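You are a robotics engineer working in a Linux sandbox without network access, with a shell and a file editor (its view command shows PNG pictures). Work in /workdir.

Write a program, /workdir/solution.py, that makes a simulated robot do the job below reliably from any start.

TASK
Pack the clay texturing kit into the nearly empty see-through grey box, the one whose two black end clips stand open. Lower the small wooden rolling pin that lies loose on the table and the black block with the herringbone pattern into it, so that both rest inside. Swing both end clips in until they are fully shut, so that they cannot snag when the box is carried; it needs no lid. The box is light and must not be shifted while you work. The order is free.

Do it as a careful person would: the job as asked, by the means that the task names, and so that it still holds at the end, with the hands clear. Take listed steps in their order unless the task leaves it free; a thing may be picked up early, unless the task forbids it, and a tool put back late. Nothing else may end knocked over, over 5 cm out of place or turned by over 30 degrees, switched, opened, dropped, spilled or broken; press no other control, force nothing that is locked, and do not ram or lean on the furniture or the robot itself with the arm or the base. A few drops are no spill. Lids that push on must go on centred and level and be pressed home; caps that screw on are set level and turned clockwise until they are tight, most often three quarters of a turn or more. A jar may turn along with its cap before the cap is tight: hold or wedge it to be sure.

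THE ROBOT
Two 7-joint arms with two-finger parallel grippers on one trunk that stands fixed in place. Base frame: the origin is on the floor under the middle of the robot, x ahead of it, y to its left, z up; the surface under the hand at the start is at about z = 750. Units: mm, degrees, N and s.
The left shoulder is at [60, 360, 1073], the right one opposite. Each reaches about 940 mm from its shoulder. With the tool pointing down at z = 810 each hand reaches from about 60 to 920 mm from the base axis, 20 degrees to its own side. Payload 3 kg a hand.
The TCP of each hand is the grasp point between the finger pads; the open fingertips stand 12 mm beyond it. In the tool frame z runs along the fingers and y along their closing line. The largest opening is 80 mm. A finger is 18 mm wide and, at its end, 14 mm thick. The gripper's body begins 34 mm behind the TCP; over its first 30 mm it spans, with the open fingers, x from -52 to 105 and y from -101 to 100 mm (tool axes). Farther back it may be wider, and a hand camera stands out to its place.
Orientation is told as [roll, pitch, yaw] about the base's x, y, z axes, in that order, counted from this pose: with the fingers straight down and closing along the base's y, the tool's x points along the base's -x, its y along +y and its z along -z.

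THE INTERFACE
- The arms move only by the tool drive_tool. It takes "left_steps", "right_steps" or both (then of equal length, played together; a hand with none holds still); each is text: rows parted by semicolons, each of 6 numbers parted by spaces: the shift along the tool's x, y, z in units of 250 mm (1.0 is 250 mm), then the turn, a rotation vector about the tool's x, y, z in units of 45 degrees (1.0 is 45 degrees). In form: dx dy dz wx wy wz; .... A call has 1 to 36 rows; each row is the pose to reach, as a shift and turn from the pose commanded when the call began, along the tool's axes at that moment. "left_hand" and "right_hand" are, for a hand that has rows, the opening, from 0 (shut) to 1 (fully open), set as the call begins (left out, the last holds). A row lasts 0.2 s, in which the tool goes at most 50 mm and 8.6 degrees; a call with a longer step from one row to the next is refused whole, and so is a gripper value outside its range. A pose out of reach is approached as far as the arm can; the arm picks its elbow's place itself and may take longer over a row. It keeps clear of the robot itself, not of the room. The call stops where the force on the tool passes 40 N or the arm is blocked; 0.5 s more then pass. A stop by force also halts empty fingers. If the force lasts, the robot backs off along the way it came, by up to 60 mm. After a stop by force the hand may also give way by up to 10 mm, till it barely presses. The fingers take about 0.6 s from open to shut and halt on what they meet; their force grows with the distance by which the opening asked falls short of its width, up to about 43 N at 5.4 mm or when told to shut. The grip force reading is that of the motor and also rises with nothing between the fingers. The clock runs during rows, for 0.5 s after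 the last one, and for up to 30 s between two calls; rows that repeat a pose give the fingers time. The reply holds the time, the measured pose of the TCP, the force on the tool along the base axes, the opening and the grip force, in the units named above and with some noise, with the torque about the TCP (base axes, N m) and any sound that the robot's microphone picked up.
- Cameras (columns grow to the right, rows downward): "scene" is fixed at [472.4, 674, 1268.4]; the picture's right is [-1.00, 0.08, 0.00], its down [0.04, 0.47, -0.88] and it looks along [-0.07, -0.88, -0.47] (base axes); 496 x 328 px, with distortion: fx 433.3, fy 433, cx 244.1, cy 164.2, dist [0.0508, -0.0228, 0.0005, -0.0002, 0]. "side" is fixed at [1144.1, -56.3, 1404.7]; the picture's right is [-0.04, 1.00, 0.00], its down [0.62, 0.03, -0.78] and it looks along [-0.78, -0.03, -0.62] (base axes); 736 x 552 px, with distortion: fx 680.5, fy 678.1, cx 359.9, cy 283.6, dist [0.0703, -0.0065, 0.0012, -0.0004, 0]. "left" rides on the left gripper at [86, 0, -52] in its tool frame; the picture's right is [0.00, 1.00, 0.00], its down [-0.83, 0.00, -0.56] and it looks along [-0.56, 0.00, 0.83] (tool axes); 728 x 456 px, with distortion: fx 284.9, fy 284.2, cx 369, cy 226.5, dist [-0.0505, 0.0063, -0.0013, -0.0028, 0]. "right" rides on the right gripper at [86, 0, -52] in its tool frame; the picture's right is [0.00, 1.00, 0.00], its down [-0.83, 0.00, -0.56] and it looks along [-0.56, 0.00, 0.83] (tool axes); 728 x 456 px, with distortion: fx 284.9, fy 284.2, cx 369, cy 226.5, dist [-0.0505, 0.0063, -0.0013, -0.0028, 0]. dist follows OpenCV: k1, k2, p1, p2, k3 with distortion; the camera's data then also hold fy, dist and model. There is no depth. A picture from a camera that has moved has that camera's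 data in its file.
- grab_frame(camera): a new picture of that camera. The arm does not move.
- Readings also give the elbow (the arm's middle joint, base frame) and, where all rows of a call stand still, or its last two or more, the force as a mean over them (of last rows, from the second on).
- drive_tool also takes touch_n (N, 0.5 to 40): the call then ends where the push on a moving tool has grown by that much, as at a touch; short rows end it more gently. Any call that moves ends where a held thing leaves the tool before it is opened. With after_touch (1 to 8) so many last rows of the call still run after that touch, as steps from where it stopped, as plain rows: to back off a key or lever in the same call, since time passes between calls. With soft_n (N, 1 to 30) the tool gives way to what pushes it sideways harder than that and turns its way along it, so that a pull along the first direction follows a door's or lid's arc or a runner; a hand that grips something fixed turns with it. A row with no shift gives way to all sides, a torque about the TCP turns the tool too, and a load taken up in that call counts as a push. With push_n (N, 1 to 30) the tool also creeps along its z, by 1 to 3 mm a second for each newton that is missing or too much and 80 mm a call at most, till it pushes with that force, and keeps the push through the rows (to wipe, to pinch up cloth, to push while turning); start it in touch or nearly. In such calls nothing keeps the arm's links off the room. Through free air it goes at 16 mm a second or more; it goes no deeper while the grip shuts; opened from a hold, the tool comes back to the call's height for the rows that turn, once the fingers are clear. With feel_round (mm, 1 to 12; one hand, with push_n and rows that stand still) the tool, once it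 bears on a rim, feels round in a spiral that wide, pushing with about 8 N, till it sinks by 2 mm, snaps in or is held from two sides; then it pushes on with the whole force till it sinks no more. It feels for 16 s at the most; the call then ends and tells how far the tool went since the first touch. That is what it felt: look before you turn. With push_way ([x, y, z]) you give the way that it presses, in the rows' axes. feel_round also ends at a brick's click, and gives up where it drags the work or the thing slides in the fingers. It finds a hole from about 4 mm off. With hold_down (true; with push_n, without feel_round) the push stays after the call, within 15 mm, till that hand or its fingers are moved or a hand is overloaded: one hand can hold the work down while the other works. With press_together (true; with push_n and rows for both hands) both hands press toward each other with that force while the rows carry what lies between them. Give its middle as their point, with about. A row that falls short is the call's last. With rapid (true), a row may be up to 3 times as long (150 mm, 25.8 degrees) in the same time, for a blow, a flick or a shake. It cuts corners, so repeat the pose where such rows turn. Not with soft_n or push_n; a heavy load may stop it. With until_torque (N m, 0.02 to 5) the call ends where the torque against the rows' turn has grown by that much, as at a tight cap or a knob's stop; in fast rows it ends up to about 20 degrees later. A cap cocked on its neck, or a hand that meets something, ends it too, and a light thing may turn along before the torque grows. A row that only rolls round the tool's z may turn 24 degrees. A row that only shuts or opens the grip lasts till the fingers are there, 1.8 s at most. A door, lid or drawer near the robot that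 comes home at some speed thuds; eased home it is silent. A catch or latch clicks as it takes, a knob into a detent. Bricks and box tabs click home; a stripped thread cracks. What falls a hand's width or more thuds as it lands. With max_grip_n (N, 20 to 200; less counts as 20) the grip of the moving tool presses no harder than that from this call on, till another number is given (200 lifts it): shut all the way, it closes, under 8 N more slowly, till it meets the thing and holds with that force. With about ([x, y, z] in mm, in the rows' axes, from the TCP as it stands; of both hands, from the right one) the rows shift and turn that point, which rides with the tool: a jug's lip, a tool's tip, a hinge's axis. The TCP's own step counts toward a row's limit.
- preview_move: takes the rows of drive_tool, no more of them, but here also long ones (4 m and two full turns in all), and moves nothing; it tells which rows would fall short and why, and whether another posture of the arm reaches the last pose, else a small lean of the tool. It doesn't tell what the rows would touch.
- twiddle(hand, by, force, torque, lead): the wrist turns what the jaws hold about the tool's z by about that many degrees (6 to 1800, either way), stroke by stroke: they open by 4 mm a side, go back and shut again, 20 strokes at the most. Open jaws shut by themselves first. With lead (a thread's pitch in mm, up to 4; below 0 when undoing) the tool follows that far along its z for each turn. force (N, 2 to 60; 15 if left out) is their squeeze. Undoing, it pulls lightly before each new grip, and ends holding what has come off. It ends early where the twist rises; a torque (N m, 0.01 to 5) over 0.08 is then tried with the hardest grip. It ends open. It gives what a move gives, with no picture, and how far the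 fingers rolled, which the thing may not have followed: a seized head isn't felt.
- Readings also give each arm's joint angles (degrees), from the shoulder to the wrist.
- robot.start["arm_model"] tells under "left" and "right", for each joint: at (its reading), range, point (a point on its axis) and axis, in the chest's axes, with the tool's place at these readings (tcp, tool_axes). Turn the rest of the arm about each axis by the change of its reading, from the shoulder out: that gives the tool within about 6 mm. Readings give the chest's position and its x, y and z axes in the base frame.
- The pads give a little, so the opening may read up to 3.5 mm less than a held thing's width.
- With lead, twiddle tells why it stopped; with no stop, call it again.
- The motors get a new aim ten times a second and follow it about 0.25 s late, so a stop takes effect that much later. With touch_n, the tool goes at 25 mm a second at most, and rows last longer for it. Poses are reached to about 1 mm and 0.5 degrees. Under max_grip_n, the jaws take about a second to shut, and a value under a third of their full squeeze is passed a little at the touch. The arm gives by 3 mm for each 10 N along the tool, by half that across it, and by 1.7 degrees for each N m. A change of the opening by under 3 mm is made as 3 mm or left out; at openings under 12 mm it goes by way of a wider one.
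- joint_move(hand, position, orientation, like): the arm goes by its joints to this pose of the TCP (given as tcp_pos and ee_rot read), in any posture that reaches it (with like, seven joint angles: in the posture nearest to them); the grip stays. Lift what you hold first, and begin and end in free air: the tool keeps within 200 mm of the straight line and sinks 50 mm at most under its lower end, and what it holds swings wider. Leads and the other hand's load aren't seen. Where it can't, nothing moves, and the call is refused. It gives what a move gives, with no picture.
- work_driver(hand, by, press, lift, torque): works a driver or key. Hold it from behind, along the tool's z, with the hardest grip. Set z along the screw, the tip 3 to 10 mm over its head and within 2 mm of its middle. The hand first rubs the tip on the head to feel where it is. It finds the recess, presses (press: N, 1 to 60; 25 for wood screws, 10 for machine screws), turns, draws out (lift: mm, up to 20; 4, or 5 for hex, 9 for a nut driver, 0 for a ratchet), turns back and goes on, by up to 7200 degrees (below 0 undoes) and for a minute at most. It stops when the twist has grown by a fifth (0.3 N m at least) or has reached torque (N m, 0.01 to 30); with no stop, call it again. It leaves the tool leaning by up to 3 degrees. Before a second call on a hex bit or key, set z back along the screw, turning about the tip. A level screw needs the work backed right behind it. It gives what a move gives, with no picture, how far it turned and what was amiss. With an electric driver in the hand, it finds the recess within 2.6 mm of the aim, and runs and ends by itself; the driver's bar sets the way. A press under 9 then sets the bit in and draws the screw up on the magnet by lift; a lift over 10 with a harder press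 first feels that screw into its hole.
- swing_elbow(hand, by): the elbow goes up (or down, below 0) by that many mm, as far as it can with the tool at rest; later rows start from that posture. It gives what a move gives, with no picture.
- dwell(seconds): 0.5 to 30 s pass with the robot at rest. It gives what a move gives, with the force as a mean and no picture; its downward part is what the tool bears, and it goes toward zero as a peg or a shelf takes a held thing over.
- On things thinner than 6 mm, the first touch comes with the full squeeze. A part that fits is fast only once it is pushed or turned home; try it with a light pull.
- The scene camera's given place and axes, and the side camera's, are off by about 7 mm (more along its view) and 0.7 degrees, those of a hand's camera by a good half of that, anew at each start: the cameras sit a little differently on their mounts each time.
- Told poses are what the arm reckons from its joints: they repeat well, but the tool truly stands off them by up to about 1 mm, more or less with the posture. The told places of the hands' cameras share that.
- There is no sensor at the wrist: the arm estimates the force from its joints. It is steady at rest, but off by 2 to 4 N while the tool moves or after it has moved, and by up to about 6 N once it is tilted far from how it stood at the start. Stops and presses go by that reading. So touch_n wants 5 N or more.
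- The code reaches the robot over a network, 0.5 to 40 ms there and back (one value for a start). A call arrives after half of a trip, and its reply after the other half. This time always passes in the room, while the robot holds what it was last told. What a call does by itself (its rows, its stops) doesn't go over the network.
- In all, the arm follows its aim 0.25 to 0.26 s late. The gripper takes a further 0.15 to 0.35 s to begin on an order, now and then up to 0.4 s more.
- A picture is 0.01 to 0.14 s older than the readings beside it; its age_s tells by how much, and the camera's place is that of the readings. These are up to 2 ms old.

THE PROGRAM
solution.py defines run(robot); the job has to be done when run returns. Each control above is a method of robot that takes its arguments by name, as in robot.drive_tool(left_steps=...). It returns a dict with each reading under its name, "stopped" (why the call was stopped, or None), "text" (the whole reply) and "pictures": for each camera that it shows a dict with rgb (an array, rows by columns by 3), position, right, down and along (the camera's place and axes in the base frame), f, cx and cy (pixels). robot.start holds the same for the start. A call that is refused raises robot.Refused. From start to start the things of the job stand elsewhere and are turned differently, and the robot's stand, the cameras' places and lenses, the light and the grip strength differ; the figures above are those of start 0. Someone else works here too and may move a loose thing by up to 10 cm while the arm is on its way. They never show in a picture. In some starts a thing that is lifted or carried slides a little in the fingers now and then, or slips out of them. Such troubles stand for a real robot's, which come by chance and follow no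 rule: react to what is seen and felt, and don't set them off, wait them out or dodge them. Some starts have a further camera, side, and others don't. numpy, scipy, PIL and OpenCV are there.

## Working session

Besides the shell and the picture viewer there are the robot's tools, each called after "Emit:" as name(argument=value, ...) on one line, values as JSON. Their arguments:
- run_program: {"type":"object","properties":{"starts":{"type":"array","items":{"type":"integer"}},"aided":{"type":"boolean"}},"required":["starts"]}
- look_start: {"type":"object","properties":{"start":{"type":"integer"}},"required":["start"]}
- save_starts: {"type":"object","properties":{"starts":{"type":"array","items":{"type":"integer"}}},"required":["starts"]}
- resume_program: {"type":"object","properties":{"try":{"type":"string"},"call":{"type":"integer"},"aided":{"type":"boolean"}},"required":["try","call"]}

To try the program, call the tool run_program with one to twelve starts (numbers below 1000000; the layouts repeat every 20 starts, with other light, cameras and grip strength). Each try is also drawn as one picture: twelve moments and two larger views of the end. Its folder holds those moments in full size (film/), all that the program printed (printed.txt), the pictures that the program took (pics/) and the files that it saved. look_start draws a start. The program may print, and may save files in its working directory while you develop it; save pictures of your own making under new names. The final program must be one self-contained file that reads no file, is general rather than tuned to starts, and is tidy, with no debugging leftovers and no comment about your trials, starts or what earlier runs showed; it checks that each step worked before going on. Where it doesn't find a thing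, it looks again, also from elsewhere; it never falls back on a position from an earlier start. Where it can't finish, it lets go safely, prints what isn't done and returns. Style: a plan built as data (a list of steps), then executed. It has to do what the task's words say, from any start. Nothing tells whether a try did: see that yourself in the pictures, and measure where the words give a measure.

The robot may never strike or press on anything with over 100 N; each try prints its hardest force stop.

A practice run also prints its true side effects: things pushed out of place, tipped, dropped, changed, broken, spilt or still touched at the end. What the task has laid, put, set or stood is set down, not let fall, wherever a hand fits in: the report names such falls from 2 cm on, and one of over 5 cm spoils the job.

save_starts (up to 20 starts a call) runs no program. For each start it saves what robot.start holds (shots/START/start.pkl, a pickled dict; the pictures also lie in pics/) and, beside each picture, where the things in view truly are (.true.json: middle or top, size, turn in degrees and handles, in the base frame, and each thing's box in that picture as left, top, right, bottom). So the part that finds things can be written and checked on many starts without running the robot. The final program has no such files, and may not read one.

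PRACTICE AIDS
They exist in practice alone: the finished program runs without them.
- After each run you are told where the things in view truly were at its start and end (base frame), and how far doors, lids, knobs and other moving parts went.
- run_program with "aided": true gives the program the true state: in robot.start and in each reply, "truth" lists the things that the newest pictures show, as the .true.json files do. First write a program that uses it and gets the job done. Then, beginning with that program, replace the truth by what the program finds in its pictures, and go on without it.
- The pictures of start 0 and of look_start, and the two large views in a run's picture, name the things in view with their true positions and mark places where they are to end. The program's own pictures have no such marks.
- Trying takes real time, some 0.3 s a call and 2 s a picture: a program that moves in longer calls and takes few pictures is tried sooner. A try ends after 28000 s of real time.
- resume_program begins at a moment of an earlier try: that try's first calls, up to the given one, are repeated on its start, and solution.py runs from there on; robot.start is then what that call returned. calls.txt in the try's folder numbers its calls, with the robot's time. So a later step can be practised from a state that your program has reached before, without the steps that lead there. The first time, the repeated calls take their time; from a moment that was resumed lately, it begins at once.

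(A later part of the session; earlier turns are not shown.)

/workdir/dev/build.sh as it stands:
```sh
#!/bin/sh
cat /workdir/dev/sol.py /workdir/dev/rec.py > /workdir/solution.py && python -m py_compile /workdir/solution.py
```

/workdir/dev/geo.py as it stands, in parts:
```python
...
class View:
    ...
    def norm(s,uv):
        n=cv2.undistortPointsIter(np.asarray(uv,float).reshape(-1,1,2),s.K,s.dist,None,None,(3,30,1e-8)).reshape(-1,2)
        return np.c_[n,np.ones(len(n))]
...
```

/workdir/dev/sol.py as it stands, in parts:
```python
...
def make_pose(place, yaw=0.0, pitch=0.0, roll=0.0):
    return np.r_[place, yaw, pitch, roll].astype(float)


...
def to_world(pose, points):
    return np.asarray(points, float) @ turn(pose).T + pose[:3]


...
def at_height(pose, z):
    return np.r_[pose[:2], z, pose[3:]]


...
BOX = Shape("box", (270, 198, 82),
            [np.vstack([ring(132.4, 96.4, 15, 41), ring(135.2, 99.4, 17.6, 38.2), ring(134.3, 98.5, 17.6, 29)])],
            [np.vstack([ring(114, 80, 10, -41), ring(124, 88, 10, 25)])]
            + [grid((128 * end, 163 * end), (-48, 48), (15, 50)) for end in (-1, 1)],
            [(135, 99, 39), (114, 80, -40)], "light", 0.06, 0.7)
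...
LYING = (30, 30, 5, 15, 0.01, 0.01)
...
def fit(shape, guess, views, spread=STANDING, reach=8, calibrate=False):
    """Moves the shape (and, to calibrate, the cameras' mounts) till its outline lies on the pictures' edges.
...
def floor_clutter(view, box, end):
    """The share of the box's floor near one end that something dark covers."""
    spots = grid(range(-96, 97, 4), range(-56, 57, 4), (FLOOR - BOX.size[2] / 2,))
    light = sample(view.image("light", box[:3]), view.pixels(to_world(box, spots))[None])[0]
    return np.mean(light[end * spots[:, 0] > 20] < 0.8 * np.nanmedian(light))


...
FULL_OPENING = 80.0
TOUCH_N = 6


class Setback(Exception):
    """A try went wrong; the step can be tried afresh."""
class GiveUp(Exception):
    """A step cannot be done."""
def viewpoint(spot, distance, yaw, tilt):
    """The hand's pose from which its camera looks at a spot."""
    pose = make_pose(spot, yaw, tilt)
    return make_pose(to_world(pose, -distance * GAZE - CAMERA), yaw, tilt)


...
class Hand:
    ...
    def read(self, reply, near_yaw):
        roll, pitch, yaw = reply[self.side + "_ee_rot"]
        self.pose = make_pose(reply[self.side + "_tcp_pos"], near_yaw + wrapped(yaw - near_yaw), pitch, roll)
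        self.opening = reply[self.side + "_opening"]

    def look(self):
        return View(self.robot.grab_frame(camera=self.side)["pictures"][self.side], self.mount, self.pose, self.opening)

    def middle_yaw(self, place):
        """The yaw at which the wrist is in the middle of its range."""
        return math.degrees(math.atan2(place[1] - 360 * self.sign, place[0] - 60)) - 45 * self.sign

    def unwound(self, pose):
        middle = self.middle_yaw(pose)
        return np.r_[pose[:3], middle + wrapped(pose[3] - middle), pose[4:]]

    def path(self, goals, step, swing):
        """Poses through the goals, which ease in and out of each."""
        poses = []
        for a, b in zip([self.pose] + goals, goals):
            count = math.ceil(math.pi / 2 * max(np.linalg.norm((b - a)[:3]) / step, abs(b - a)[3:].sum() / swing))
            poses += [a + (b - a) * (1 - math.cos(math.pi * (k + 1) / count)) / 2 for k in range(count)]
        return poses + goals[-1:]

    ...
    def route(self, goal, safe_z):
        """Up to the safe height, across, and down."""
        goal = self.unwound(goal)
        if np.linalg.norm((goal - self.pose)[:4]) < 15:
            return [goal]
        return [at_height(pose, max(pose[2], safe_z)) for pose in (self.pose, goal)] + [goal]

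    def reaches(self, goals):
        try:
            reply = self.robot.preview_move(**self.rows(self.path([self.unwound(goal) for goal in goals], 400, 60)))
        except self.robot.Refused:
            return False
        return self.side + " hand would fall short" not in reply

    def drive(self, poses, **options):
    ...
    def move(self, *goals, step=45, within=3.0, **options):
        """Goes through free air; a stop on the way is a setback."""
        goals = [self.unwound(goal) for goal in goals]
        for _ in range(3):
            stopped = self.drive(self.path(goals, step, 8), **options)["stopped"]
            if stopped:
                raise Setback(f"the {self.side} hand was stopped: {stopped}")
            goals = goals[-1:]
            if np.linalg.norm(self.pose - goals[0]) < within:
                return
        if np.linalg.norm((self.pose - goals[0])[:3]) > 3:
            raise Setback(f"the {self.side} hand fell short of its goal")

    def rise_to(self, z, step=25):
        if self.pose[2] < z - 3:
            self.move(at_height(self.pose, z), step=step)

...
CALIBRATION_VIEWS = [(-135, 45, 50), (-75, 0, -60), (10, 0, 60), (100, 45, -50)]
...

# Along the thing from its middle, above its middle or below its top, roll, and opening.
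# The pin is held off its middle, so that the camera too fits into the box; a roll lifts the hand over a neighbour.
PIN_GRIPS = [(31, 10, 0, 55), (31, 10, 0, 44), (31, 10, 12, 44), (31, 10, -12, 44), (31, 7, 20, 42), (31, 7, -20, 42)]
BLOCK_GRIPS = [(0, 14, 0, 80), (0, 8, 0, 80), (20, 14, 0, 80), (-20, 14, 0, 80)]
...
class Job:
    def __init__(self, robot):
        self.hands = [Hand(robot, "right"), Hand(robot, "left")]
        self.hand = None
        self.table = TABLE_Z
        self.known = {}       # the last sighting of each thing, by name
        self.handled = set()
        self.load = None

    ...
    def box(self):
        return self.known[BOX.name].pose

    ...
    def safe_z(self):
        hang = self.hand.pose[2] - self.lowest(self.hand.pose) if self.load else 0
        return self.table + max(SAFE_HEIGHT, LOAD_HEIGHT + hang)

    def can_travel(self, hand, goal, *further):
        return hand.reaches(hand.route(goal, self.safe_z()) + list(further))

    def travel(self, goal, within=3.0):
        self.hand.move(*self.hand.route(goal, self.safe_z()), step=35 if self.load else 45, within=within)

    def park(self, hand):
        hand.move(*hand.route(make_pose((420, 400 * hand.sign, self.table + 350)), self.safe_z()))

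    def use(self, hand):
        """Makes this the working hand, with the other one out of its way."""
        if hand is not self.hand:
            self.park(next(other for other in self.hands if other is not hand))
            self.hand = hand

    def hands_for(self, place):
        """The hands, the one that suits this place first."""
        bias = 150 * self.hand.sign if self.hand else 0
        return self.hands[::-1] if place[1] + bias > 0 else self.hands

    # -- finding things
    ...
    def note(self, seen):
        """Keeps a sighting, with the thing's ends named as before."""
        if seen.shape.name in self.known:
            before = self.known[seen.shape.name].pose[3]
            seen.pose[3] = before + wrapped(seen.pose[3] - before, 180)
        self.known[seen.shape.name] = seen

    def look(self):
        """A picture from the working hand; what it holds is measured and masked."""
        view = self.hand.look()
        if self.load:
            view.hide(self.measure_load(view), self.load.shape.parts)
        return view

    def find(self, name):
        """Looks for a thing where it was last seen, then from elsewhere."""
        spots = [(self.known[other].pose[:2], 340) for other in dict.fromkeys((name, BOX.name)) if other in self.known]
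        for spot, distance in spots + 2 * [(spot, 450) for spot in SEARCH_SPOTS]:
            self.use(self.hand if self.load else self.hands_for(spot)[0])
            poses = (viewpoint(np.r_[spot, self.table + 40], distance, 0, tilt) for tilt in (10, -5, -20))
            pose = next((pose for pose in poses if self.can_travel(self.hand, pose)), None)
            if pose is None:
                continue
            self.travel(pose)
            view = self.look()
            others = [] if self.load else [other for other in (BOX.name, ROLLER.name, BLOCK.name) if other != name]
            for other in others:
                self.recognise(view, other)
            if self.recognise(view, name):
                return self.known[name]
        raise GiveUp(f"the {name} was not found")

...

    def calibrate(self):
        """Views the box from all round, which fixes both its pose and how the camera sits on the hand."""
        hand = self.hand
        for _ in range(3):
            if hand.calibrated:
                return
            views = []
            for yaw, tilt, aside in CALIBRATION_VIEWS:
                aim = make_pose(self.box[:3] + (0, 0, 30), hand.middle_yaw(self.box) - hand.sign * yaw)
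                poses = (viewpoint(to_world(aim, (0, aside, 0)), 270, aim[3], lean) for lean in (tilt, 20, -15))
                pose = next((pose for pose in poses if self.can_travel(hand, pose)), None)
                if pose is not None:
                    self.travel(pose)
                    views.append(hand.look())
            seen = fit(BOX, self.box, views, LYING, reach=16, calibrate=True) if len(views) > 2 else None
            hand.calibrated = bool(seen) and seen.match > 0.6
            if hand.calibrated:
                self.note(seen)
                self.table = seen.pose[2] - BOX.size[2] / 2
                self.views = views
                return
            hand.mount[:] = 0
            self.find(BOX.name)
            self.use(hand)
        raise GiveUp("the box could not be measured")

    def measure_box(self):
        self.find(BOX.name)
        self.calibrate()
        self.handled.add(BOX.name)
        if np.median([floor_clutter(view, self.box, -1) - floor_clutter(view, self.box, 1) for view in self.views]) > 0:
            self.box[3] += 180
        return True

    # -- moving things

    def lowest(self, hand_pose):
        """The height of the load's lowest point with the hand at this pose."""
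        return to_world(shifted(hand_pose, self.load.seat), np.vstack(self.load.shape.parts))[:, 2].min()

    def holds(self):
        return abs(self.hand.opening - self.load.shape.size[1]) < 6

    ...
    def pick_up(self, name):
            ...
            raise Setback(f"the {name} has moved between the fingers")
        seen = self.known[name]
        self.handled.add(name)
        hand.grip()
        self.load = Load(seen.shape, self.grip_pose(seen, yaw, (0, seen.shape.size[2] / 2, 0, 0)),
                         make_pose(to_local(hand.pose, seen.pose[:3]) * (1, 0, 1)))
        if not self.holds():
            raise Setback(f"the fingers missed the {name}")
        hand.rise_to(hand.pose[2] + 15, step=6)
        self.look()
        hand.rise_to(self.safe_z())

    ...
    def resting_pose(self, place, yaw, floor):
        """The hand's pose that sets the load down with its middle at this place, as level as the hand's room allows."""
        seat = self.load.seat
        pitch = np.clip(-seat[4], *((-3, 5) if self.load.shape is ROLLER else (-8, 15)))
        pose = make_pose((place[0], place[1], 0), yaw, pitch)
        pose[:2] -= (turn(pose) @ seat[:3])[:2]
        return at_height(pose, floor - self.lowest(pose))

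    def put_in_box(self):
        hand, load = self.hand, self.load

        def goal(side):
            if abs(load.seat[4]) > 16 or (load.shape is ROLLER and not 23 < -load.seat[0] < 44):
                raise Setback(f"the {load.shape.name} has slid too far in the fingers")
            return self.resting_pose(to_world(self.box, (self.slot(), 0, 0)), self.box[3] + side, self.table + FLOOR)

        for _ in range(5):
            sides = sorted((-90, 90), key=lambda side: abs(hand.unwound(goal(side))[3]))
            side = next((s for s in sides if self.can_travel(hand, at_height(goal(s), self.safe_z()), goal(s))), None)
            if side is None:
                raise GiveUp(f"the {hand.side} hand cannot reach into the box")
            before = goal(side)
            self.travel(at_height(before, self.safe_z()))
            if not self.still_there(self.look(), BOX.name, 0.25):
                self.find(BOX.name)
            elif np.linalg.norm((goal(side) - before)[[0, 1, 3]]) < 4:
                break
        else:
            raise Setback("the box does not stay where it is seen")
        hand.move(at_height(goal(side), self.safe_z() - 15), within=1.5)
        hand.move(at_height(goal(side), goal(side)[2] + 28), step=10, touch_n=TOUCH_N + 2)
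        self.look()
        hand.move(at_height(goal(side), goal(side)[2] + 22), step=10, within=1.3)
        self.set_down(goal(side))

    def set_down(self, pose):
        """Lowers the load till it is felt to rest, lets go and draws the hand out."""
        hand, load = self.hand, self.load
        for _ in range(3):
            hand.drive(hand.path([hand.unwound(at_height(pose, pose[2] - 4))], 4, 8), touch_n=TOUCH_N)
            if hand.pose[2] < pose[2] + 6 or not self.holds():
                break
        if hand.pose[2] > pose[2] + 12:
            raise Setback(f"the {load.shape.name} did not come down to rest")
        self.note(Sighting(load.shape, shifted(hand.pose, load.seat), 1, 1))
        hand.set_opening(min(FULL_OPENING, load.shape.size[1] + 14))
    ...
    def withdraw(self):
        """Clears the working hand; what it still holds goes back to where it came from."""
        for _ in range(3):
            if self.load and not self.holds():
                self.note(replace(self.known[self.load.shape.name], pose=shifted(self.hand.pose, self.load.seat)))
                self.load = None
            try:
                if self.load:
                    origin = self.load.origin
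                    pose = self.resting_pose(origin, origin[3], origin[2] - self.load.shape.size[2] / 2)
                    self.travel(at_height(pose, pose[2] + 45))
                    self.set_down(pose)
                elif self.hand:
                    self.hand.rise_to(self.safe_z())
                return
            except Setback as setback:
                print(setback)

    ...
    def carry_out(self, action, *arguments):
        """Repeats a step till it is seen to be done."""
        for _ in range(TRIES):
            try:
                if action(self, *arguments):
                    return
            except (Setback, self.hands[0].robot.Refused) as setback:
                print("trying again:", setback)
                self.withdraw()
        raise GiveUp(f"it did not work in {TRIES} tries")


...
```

```bash
cd /workdir/dev; T=1 python lv.py 007_start12 0 75
```

```text
1 2s l measure_box/find/use/park/move [ 420.2  400.  1100.1    0.     0.     0. ] o80 [-1  0  0]  
3 3s r measure_box/find/travel/move [ 564.9  -79.9 1158.8   -0.1    9.9    0.1] o80 [ 0 -1  0]  
4    look r measure_box/find rolli [-8.8 -0.1 -0.4  0.1] 0.98/1.00 | block [-7.2  1.6 -1.  -0.2] 0.55/1.00 | box [-2.9 -1.1 -5.1 -0.2] 0.79/1.00 | Tblock [ 620. -150.  786.  -90.] t0 | Trolli [790. -75. 766. -90.] t0 
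5 r measure_box/calibrate/can_travel SHORT row 2, 3, 4 (row 2: the arm is stretched; short by 8.0 mm and 1.0 degrees; no clear posture reaches the last pose from here; it does with the tool turned by [15.0, -15.0, -21.0] degrees about the base
7 9s r measure_box/calibrate/travel/move [ 659.8  151.7 1005.9  -46.4   19.7    0.1] o80 [ 0  0 -1]  
8 10s r measure_box/calibrate/travel/move [ 659.9  151.6 1005.9  -46.4   19.7    0.1] o80 [ 0  0 -1]  
9 11s r measure_box/calibrate/travel/move [ 659.8  151.7 1005.6  -46.3   19.7    0. ] o80 [ 1  0 -1]  
   >> trying again: the right hand fell short of its goal
11 14s r measure_box/find/travel/move [ 589.5  148.7 1053.3    0.    10.1    0.4] o80 [0 1 0]  
12    look r measure_box/find rolli [-9.8  4.2 -1.6  0.1] 0.92/0.70 | block [-8.5 12.5 -0.3  4.1] 0.77/1.00 | box [-2.4 -0.6 -8.6 -0.2] 0.91/1.00 | Tblock [ 620. -150.  786.  -90.] t0 | Trolli [790. -75. 766. -90.] t0 
13 r measure_box/calibrate/can_travel SHORT row 1, 2, 3, 4 (row 1: the arm is stretched; short by 8.0 mm and 3.0 degrees; no clear posture reaches the last pose from here; it does with the tool turned by [15.0, -15.0, -21.0] degrees about the b
14 r measure_box/calibrate/can_travel SHORT row 2, 3 (row 2: the arm is stretched; short by 9.0 mm and 4.0 degrees; no clear posture reaches the last pose from here; it does with the tool turned by [10.0, -10.0, -5.0] degrees about the base axe
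15 r measure_box/calibrate/can_travel SHORT row 2, 3 (row 2: the arm would meet the other arm; short by 9.0 mm and 5.0 degrees; no clear posture reaches the last pose from here; it does with the tool turned by [10.0, -11.0, 4.0] degrees about t
17 16s r measure_box/calibrate/travel/move [ 587.9   85.  1005.9   13.6    0.     0.2] o80 [0 0 0]  
18    look r measure_box/calibrate Tblock [ 620. -150.  786.  -90.] t0 | Trolli [790. -75. 766. -90.] t0 
20 20s r measure_box/calibrate/travel/move [ 541.7  116.1 1006.4   98.2    0.3    0.1] o80 [ 1 -2  1]  
21    look r measure_box/calibrate Tblock [ 620. -150.  786.  -90.] t0 | Trolli [790. -75. 766. -90.] t0 
23 27s r measure_box/calibrate/travel/move [ 472.   181.2  966.7 -171.8   44.9   -0.5] o80 [-1  0 -1]  
24    look r measure_box/calibrate box [ 0.9 -1.6 -2.1 -0.1] 0.89/0.97 | Tblock [ 620. -150.  786.  -90.] t0 | Trolli [790. -75. 766. -90.] t0 
   >> done: find and measure the box
25 r find/can_travel SHORT row 5, 6, 7, 8 (row 5: the arm is stretched; short by 26.0 mm and 12.0 degrees; no clear posture reaches the last pose from here; it does with the tool turned by [21.0, -21.0, -4.0] degrees about the 
27 34s r find/travel/move [ 669.   -31.7 1029.8   28.7    2.6   -0.4] o80 [ 0 -1  0]  
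28 38s r find/travel/move [ 704.3  -71.  1040.1    0.1   -5.2   -0.1] o80 [0 0 0]  
29    look r find rolli [ 0.1 -2.5 -1.2  0.1] 1.00/1.00 | Tblock [ 620. -150.  786.  -90.] t0 | Trolli [790. -75. 766. -90.] t0 
31 40s r pick_up/set_opening [ 704.3  -70.9 1040.     0.1   -5.2   -0.1] o55 [0 0 0]  
32 45s r pick_up/travel/move [ 789.4 -108.2  859.1  -89.8    0.    -0.2] o55 [-1  0  0]  
33    look r pick_up/measure rolli [ 0.  -1.3 -1.8 -0.1] 1.00/0.87 | Tblock [ 620. -150.  786.  -90.] t0 | Trolli [790. -75. 766. -90.] t0 
34 47s r pick_up/move [ 790.2 -107.5  808.8  -90.3    0.    -0.1] o55 [-1  0  0]  
35    look r pick_up/measure rolli [ 0.2 -1.4 -2.5 -0.2] 1.00/0.81 | Tblock [ 620. -150.  786.  -90.] t0 | Trolli [790. -75. 766. -90.] t0 
36 50s r pick_up/move [ 790.1 -107.6  769.   -90.3    0.    -0.1] o55 [-2 -1 -1]  
37    look r pick_up/measure rolli [ 0.1 -1.4 -2.3 -0.2] 1.00/0.67 | Tblock [ 620. -150.  786.  -90.] t0 | Trolli [790. -75. 766. -90.] t0 
38 52s r pick_up/grip [ 790.1 -107.1  769.1  -90.3    0.1   -0.1] o32 [-2 -1 -1]  
39 53s r pick_up/rise_to/move [ 789.9 -107.1  784.3  -90.3    0.    -0.1] o32 [-1  0 -2]  
40    look r pick_up Tblock [ 620. -150.  786.  -90.] t0 | Trolli [790. -75. 781. -90.] t1 seat [-30.9   0.3  -5.4  -0.2]
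41 56s r pick_up/rise_to/move [ 789.6 -107.   927.9  -90.3    0.    -0.1] o32 [ 0  0 -1]  
43 60s r put_in_box/travel/move [631.4 157.1 927.6   0.   -0.2   0.1] o32 [ 0 -1 -2]  
44    look r put_in_box box [ 1.2 -2.5 -2.1 -0.2] 0.81/0.32 | Tblock [ 620. -150.  786.  -90.] t0 | Trolli [600. 157. 924.   1.] t1 seat [-31.2  -2.   -5.1   0. ]
45 61s r put_in_box/move [632.5 159.9 913.7  -0.1  -0.2   0.1] o32 [0 0 0]  
46 67s r put_in_box/move [632.4 159.2 801.1  -0.4   0.2   0. ] o32 [ 0  0 -1]  
47    look r put_in_box Tblock [ 620. -150.  786.  -90.] t0 | Trolli [601. 159. 798.   0.] t1 seat [-31.2  -1.7  -5.2  -0.2]
48 68s r put_in_box/move [632.3 159.2 794.5  -0.4   0.2   0. ] o32 [ 0  0 -2]  
49 71s r put_in_box/set_down [632.8 159.3 773.    0.1   0.2   0. ] o32 [0 1 0] stopped in row 11 (right hand): the force on the tool change 
50 72s r put_in_box/set_down/set_opening [632.8 159.3 773.    0.1   0.2   0. ] o46 [0 1 0]  
51 76s r put_in_box/set_down/rise_to/move [632.8 158.9 927.7   0.1   0.2   0. ] o46 [-1  0  0]  
52 81s r find/use/park/move [ 419.2 -399.4 1099.3    0.1    0.2    0. ] o46 [ 0  1 -2]  
54 84s l find/travel/move [ 593.4  157.7 1050.9    0.2    9.9    0.1] o80 [-2  0  0]  
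55    look l find rolli [ 2.3 -2.3 -4.  -0.2] 1.00/1.00 | block [ 3.  -1.2 -4.8  1.2] 0.80/1.00 | box [ 2.3 -1.6 -4.1  0.2] 0.93/1.00 | Tblock [ 620. -150.  786.  -90.] t0 | Trolli [601. 160. 770.   1.] t0 
   >> done: lay the rolling pin in the box
56 88s l find/use/park/move [ 420.3  400.1 1097.2   -0.4    0.3    0. ] o80 [-3  0  0]  
58 91s r find/travel/move [ 615.7 -151.4 1050.4   -0.4   10.    -0.1] o46 [ 1  1 -1]  
59    look r find rolli [ 1.6 -3.  -0.8 -0.4] 0.95/1.00 | block [ 0.7 -1.9 -3.9  0.1] 0.78/1.00 | box [ 1.6 -1.7 -2.1 -0.3] 0.73/0.72 | Tblock [ 620. -150.  786.  -90.] t0 | Trolli [601. 160. 770.   1.] t0 
61 94s r pick_up/set_opening [ 616.5 -151.3 1050.6   -0.5   10.    -0.1] o80 [ 1  1 -1]  
62 99s r pick_up/travel/move [ 620.5 -152.3  895.5   90.1    0.     0. ] o80 [-1  0 -1]  
63    look r pick_up/measure block [ 0.5 -0.8 -4.  -0.2] 0.95/1.00 | Tblock [ 620. -150.  786.  -90.] t0 | Trolli [601. 160. 770.   1.] t0 
64 101s r pick_up/move [ 620.4 -150.9  844.4   90.1    0.     0. ] o80 [-1  0  1]  
65    look r pick_up/measure block [ 0.6 -1.1 -2.8 -0.2] 0.92/1.00 | Tblock [ 620. -150.  786.  -90.] t0 | Trolli [601. 160. 770.   1.] t0 
66 103s r pick_up/move [ 620.3 -150.8  805.3   89.6    0.     0.1] o80 [ 0 -1 -1]  
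67    look r pick_up/measure block [ 0.8 -0.7 -2.4 -0.4] 0.89/0.50 | Tblock [ 620. -150.  786.  -90.] t0 | Trolli [601. 160. 770.   1.] t0 
68 106s r pick_up/grip [ 620.2 -150.9  805.3   89.6    0.     0. ] o70 [ 0 -1 -1]  
69 107s r pick_up/rise_to/move [ 620.2 -151.   820.5   89.6    0.     0.1] o70 [-1  0 -5]  
70    look r pick_up Tblock [ 621. -152.  787.  -91.] t0 | Trolli [601. 160. 770.   1.] t0 seat [ -1.5  -1.  -36.2   0.6]
71 109s r pick_up/rise_to/move [ 620.3 -151.   909.8   89.6   -0.2   -0.1] o0 [ 0  0 -2] stopped in row 6 (right hand): the held thing left the tool; 
   >> trying again: the right hand was stopped: stopped in row 6 (right hand): the held thing left the tool; the com
72 110s r withdraw/rise_to/move [ 619.8 -150.9  928.2   89.6   -0.2    0. ] o0 [ 0  0 -2]  
74 114s r find/travel/move [ 613.9 -152.5 1050.1    0.2   10.1    0.1] o0 [1 1 0]  
75    look r find rolli [ 1.2 -4.3  1.1 -0.4] 0.95/1.00 | block [ 1.  -2.2 -4.9 -0.5] 0.94/1.00 | box [ 1.4 -1.3 -2.1 -0.3] 0.76/0.74 | Tblock [ 608. -151.  786.  -86.] t0 | Trolli [601. 160. 770.   1.] t0 
```

```bash
cd /workdir/dev; T=1 python lv.py 007_start12 76 140 | cut -c1-330; cat ../runs/007_start12/printed.txt; ls ../runs/007_start12
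```

```text
77 118s r pick_up/set_opening [ 613.8 -152.5 1050.     0.2   10.1    0.1] o80 [1 1 0]  
78 123s r pick_up/travel/move [ 610.1 -153.5  896.5   93.1    0.3   -0.1] o80 [-1 -1 -2]  
79    look r pick_up/measure block [ 0.2 -0.9 -4.2 -0.6] 0.95/1.00 | Tblock [ 608. -151.  786.  -86.] t0 | Trolli [601. 160. 770.   1.] t0 
80 125s r pick_up/move [ 607.8 -151.7  843.7   93.6   -0.2   -0.2] o80 [-1  1  1]  
81    look r pick_up/measure block [ 0.4 -1.5 -2.5 -0.6] 0.91/1.00 | Tblock [ 608. -151.  786.  -86.] t0 | Trolli [601. 160. 770.   1.] t0 
82 127s r pick_up/move [ 608.  -152.7  805.8   93.6   -0.2   -0.2] o80 [0 0 0]  
83    look r pick_up/measure block [ 0.5 -0.5 -2.4 -0.8] 0.94/0.50 | Tblock [ 608. -151.  786.  -86.] t0 | Trolli [601. 160. 770.   1.] t0 
84 129s r pick_up/grip [ 607.6 -152.2  805.5   93.4   -0.2    0.3] o70 [ 0  0 -1]  
85 131s r pick_up/rise_to/move [ 607.9 -152.5  821.4   93.3    0.1    0.3] o70 [ 0 -1 -4]  
86    look r pick_up Tblock [ 608. -151.  802.  -87.] t0 | Trolli [601. 160. 770.   1.] t0 seat [  0.9  -1.2 -22.1   0.6]
87 133s r pick_up/rise_to/move [ 607.2 -152.6  927.4   93.3    0.1    0.3] o70 [ 0  0 -5]  
89 135s r put_in_box/travel/move [604.7 -76.8 928.5  64.7  -0.2   0.3] o60 [-1 -1 -1] stopped in row 9 (right hand): the held thing left the tool; thud
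   >> trying again: the right hand was stopped: stopped in row 9 (right hand): the held thing left the tool; the com
91 139s r find/travel/move [ 598.5  -76.2 1050.4    0.3    9.9    0.2] o0 [ 1 -1 -1]  
92    look r find rolli [ 1.3 -1.5 -2.7 -0.4] 1.00/1.00 | block [ 0.4 -2.2 -4.3  0.2] 0.78/1.00 | box [ 0.8 -1.  -2.1 -0.2] 0.89/0.98 | Tblock [ 602. -101.  786. -107.] t0 | Trolli [601. 160. 770.   1.] t0 
94 143s r pick_up/set_opening [ 598.5  -76.3 1050.3   -0.1    9.9    0.2] o80 [ 1 -1 -1]  
95 147s r pick_up/travel/move [ 602.4 -103.2  896.1   73.4    0.3    0.1] o80 [ 0  0 -1]  
96    look r pick_up/measure block [ 0.3 -1.2 -3.7  0.1] 0.92/1.00 | Tblock [ 602. -101.  786. -107.] t0 | Trolli [601. 160. 770.   1.] t0 
97 149s r pick_up/move [ 602.  -102.6  844.    73.1    0.1    0. ] o80 [0 0 0]  
98    look r pick_up/measure block [ 0.6 -1.7 -2.5  0.2] 0.93/1.00 | Tblock [ 602. -101.  786. -107.] t0 | Trolli [601. 160. 770.   1.] t0 
99 152s r pick_up/move [ 602.4 -102.8  805.9   73.     0.1    0. ] o80 [0 0 0]  
100    look r pick_up/measure block [ 0.1 -1.3 -2.4  0.6] 0.98/0.50 | Tblock [ 602. -101.  786. -107.] t0 | Trolli [601. 160. 770.   1.] t0 
101 154s r pick_up/grip [ 602.4 -102.8  805.9   73.     0.1    0. ] o70 [ 0  0 -1]  
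102 155s r pick_up/rise_to/move [ 602.9 -102.6  820.3   73.     0.1    0.1] o70 [ 0 -1 -5]  
103    look r pick_up Tblock [ 603. -102.  800. -107.] t0 | Trolli [601. 160. 770.   1.] t0 seat [  0.7  -1.3 -22.6   0.5]
104 157s r pick_up/rise_to/move [ 601.8 -103.2  929.1   73.     0.1    0. ] o70 [-1 -1 -4]  
106 161s r put_in_box/travel/move [599.   94.8 927.5   0.3  -0.8   0.1] o70 [-1 -1 -4]  
107    look r put_in_box box [ 0.8 -2.  -2.1 -0.1] 1.00/0.41 | Tblock [ 601.   95.  908. -179.] t1 | Trolli [601. 160. 770.   1.] t0 seat [  2.6  -1.9 -22.5   0.5]
108 162s r put_in_box/move [598.2  95.7 913.4  -0.2  -0.3   0.1] o70 [ 0 -1 -4]  
109 166s r put_in_box/move [597.9  94.7 838.2  -0.2  -0.3   0.1] o70 [ 0  0 -5]  
110    look r put_in_box Tblock [ 599.   95.  818. -180.] t0 | Trolli [601. 160. 770.   1.] t0 seat [  2.2  -1.7 -22.6   0.1]
111 167s r put_in_box/move [599.1  94.7 832.2  -0.2  -0.3   0.1] o70 [ 1  0 -4]  
112 170s r put_in_box/set_down [598.4  94.4 809.9  -0.2   0.    0. ] o70 [ 0  0 -2] stopped in row 11 (right hand): the force on the tool change 
113 172s r put_in_box/set_down/set_opening [598.4  94.4 809.9  -0.2   0.    0. ] o80 [0 0 0]  
114 175s r put_in_box/set_down/rise_to/move [598.   94.8 927.9  -0.2   0.    0. ] o80 [ 0 -1 -2]  
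116 176s r find/travel/move [ 592.4   93.6 1051.1    0.     9.8    0.1] o80 [ 0 -1 -1]  
117    look r find rolli [ 1.8 -1.8 -4.1 -0.6] 1.00/1.00 | block [  5.1  -2.4 -11.   -0.4] 0.61/1.00 | box [ 0.8 -2.1 -2.1 -0.2] 0.90/1.00 | Tblock [ 600.   95.  790. -180.] t0 | Trolli [601. 160. 770.   1.] t0 
   >> done: set the block in the box
119 180s r shut_clip/set_opening [ 592.4   93.6 1050.9    0.     9.8    0.1] o0 [ 0 -1 -1]  
120 186s r shut_clip/travel/move [600.3 -45.3 914.7 -90.2  44.7  -0.1] o0 [ 0 -1 -1]  
121    look r shut_clip box [ 0.5 -0.4 -2.1 -0.4] 0.85/0.64 | Tblock [ 600.   95.  790. -180.] t0 | Trolli [601. 160. 770.   1.] t0 
122 188s r shut_clip/move [599.  -28.8 813.8 -90.2  45.1  -0.1] o0 [ 1  0 -2]  
123 191s r shut_clip [599.5 -15.7 832.3 -90.7  45.1  -0.1] o0 [ 1 -1 -2]  
124 192s r shut_clip [599.7 -14.7 833.2 -90.2  44.6  -0.2] o0 [ 1  0 -1]  
125 193s r shut_clip [599.3 -13.5 833.9 -90.2  45.1   0.6] o0 [ 1 -2 -2]  
126 194s r shut_clip [599.2 -13.5 833.1 -90.7  45.1  -0.1] o0 [ 1 -2 -2]  
127 194s r shut_clip [599.8 -11.5 834.2 -90.2  45.1  -0.1] o0 [ 1 -2 -3]  click
128 197s r shut_clip/move [598.7 -42.3 913.7 -90.2  45.1  -0.1] o0 [ 0  0 -2]  
130 198s r shut_clip/travel/move [599.9 -42.6 913.9 -90.7  44.6  -0.2] o0 [ 0  1 -2]  
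131    look r shut_clip box [ 0.3 -0.4 -2.1 -0.3] 0.83/0.65 | Tblock [ 600.   95.  790. -180.] t0 | Trolli [601. 160. 770.   1.] t0 
   >> done: shut the clip at the block's end
133 204s r shut_clip/use/park/move [ 420.1 -401.6 1095.7    0.1   -0.2    0.4] o0 [ 0  0 -2]  
135 209s l shut_clip/calibrate/travel/move [597.8 279.9 972.9  68.3  45.   -0.2] o80 [-4  1  2]  
136    look l shut_clip/calibrate Tblock [ 600.   95.  790. -180.] t0 | Trolli [601. 160. 770.   1.] t0 
138 214s l shut_clip/calibrate/travel/move [ 585.5   85.8 1012.1    9.     0.1    0.1] o80 [-2  0  1]  
139    look l shut_clip/calibrate Tblock [ 600.   95.  790. -180.] t0 | Trolli [601. 160. 770.   1.] t0 
trying again: the right hand fell short of its goal
trying again: the right hand was stopped: stopped in row 6 (right hand): the held thing left the tool; the commanded pose is now the measured one
trying again: the right hand was stopped: stopped in row 9 (right hand): the held thing left the tool; the commanded pose is now the measured one
calls.txt
film
film.png
log.pkl
pics
printed.txt
solution.py
```

```bash
cd /workdir/dev; cp sol.py sol_v1.py; python - <<'EOF'
s=open('sol.py').read()
def rep(a,b,n=1):
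    global s
    assert s.count(a)==n,(a,s.count(a))
    s=s.replace(a,b)
rep('''        if np.linalg.norm((goal - self.pose)[:4]) < 15:
            return [goal]''','''        if np.linalg.norm((goal - self.pose)[[0, 1, 3]]) < 15:
            return [goal]''')
rep('''        if np.linalg.norm((self.pose - goals[0])[:3]) > 3:
''','''        if np.linalg.norm((self.pose - goals[0])[:3]) > max(within, 3):
''')
rep('''TOUCH_N = 6
''','''TOUCH_N = 6
ROUGHLY = 25  # how near a hand has to come to a pose that it only looks from or waits at
''')
rep('''self.table + 350)), self.safe_z()))''','''self.table + 350)), self.safe_z()), within=ROUGHLY)''')
rep('''        self.hands = [Hand(robot, "right"), Hand(robot, "left")]
''','''        self.robot = robot
        self.hands = [Hand(robot, "right"), Hand(robot, "left")]
''')
rep('self.hands[0].robot.Refused','self.robot.Refused')
rep('''    def hands_for(self, place):
        """The hands, the one that suits this place first."""
        bias = 150 * self.hand.sign if self.hand else 0
        return self.hands[::-1] if place[1] + bias > 0 else self.hands
''','''    def hands_for(self, place, loyalty=150):
        """The hands, the one on this place's side first; the working hand's side is wider by loyalty."""
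        bias = loyalty * self.hand.sign if self.hand else 0
        return self.hands[::-1] if place[1] + bias > 0 else self.hands

    def go_and_see(self, poses):
        """Takes the working hand to the first of these poses that it reaches; tells whether there was one."""
        pose = next((pose for pose in poses if self.can_travel(self.hand, pose)), None)
        if pose is not None:
            self.travel(pose, ROUGHLY)
        return pose is not None
''')
rep('''self.hands_for(spot)[0])
            poses = (viewpoint(np.r_[spot, self.table + 40], distance, 0, tilt) for tilt in (10, -5, -20))
            pose = next((pose for pose in poses if self.can_travel(self.hand, pose)), None)
            if pose is None:
                continue
            self.travel(pose)
''','''self.hands_for(spot, loyalty=280)[0])
            if not self.go_and_see(viewpoint(np.r_[spot, self.table + 40], distance, 0, tilt) for tilt in (10, -5, -20)):
                continue
''')
a=s.index('    def calibrate(self):'); b=s.index('    # -- moving things')
s=s[:a]+'''    def calibrate(self):
        """Views the box from all round, which fixes both its pose and how the camera sits on the hand."""
        hand = self.hand
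        for _ in range(3):
            views = []
            for yaw, tilt, aside in CALIBRATION_VIEWS:
                aim = make_pose(self.box[:3] + (0, 0, 30), hand.middle_yaw(self.box) - hand.sign * yaw)
                if self.go_and_see(viewpoint(to_world(aim, (0, aside, 0)), 270, aim[3], lean) for lean in (tilt, 20, -15)):
                    views.append(hand.look())
            seen = fit(BOX, self.box, views, LYING, reach=16, calibrate=True) if len(views) > 2 else None
            hand.calibrated = bool(seen) and seen.match > 0.6
            if hand.calibrated:
                self.note(seen)
                self.table = seen.pose[2] - BOX.size[2] / 2
                return views
            hand.mount[:] = 0
            self.find(BOX.name)
            self.use(hand)
        raise GiveUp("the box could not be measured")

    def make_ready(self, hand):
        self.use(hand)
        if not hand.calibrated:
            self.calibrate()

    def measure_box(self):
        """Fixes the box's pose, with its x toward the end where something lies in it already."""
        self.find(BOX.name)
        views = self.calibrate()
        self.handled.add(BOX.name)
        if np.median([floor_clutter(view, self.box, -1) - floor_clutter(view, self.box, 1) for view in views]) > 0:
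            self.box[3] += 180
        return True

'''+s[b:]
rep('''        self.use(hand)
        self.calibrate()
''','''        self.make_ready(hand)
''',2)
rep('''        hand.rise_to(hand.pose[2] + 15, step=6)
        self.look()
''','''        seat = self.load.seat
        hand.rise_to(hand.pose[2] + 15, step=6)
        self.look()
        if self.load.seat[2] < seat[2] - 6:
            raise Setback(f"the {name} has slid down in the fingers")
''')
rep('''        self.set_down(goal(side))

    def set_down(self, pose):
        """Lowers the load till it is felt to rest, lets go and draws the hand out."""
        hand, load = self.hand, self.load
        for _ in range(3):
            hand.drive(hand.path([hand.unwound(at_height(pose, pose[2] - 4))], 4, 8), touch_n=TOUCH_N)
            if hand.pose[2] < pose[2] + 6 or not self.holds():
                break
        if hand.pose[2] > pose[2] + 12:
            raise Setback(f"the {load.shape.name} did not come down to rest")
        self.note(''','''        if self.lower(goal(side)) > 12:
            raise Setback(f"the {load.shape.name} did not come down to rest")
        self.let_go()

    def lower(self, pose):
        """Lowers the load till it is felt to rest; gives how far above the pose that was."""
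        hand = self.hand
        for _ in range(3):
            hand.drive(hand.path([hand.unwound(at_height(pose, pose[2] - 4))], 4, 8), touch_n=TOUCH_N)
            if hand.pose[2] < pose[2] + 6 or not self.holds():
                break
        return hand.pose[2] - pose[2]

    def let_go(self):
        hand, load = self.hand, self.load
        self.note(''')
rep('''                    self.travel(at_height(pose, pose[2] + 45))
                    self.set_down(pose)
''','''                    if np.linalg.norm((pose - self.hand.pose)[:3]) > 30:
                        self.travel(at_height(pose, pose[2] + 30))
                    self.lower(pose)
                    self.let_go()
''')
rep('''# Along the thing from its middle, above its middle or below its top, roll, and opening.''','''# Grips: how far along the thing from its middle, how far below its top, the hand's roll and its opening.''')
rep('PIN_GRIPS = [(31, 10, 0, 55), (31, 10, 0, 44), (31, 10, 12, 44)','PIN_GRIPS = [(31, 13, 0, 55), (31, 10, 0, 44), (31, 10, 12, 44)')
open('sol.py','w').write(s)
EOF
sh build.sh
```

```text
(no output)
```

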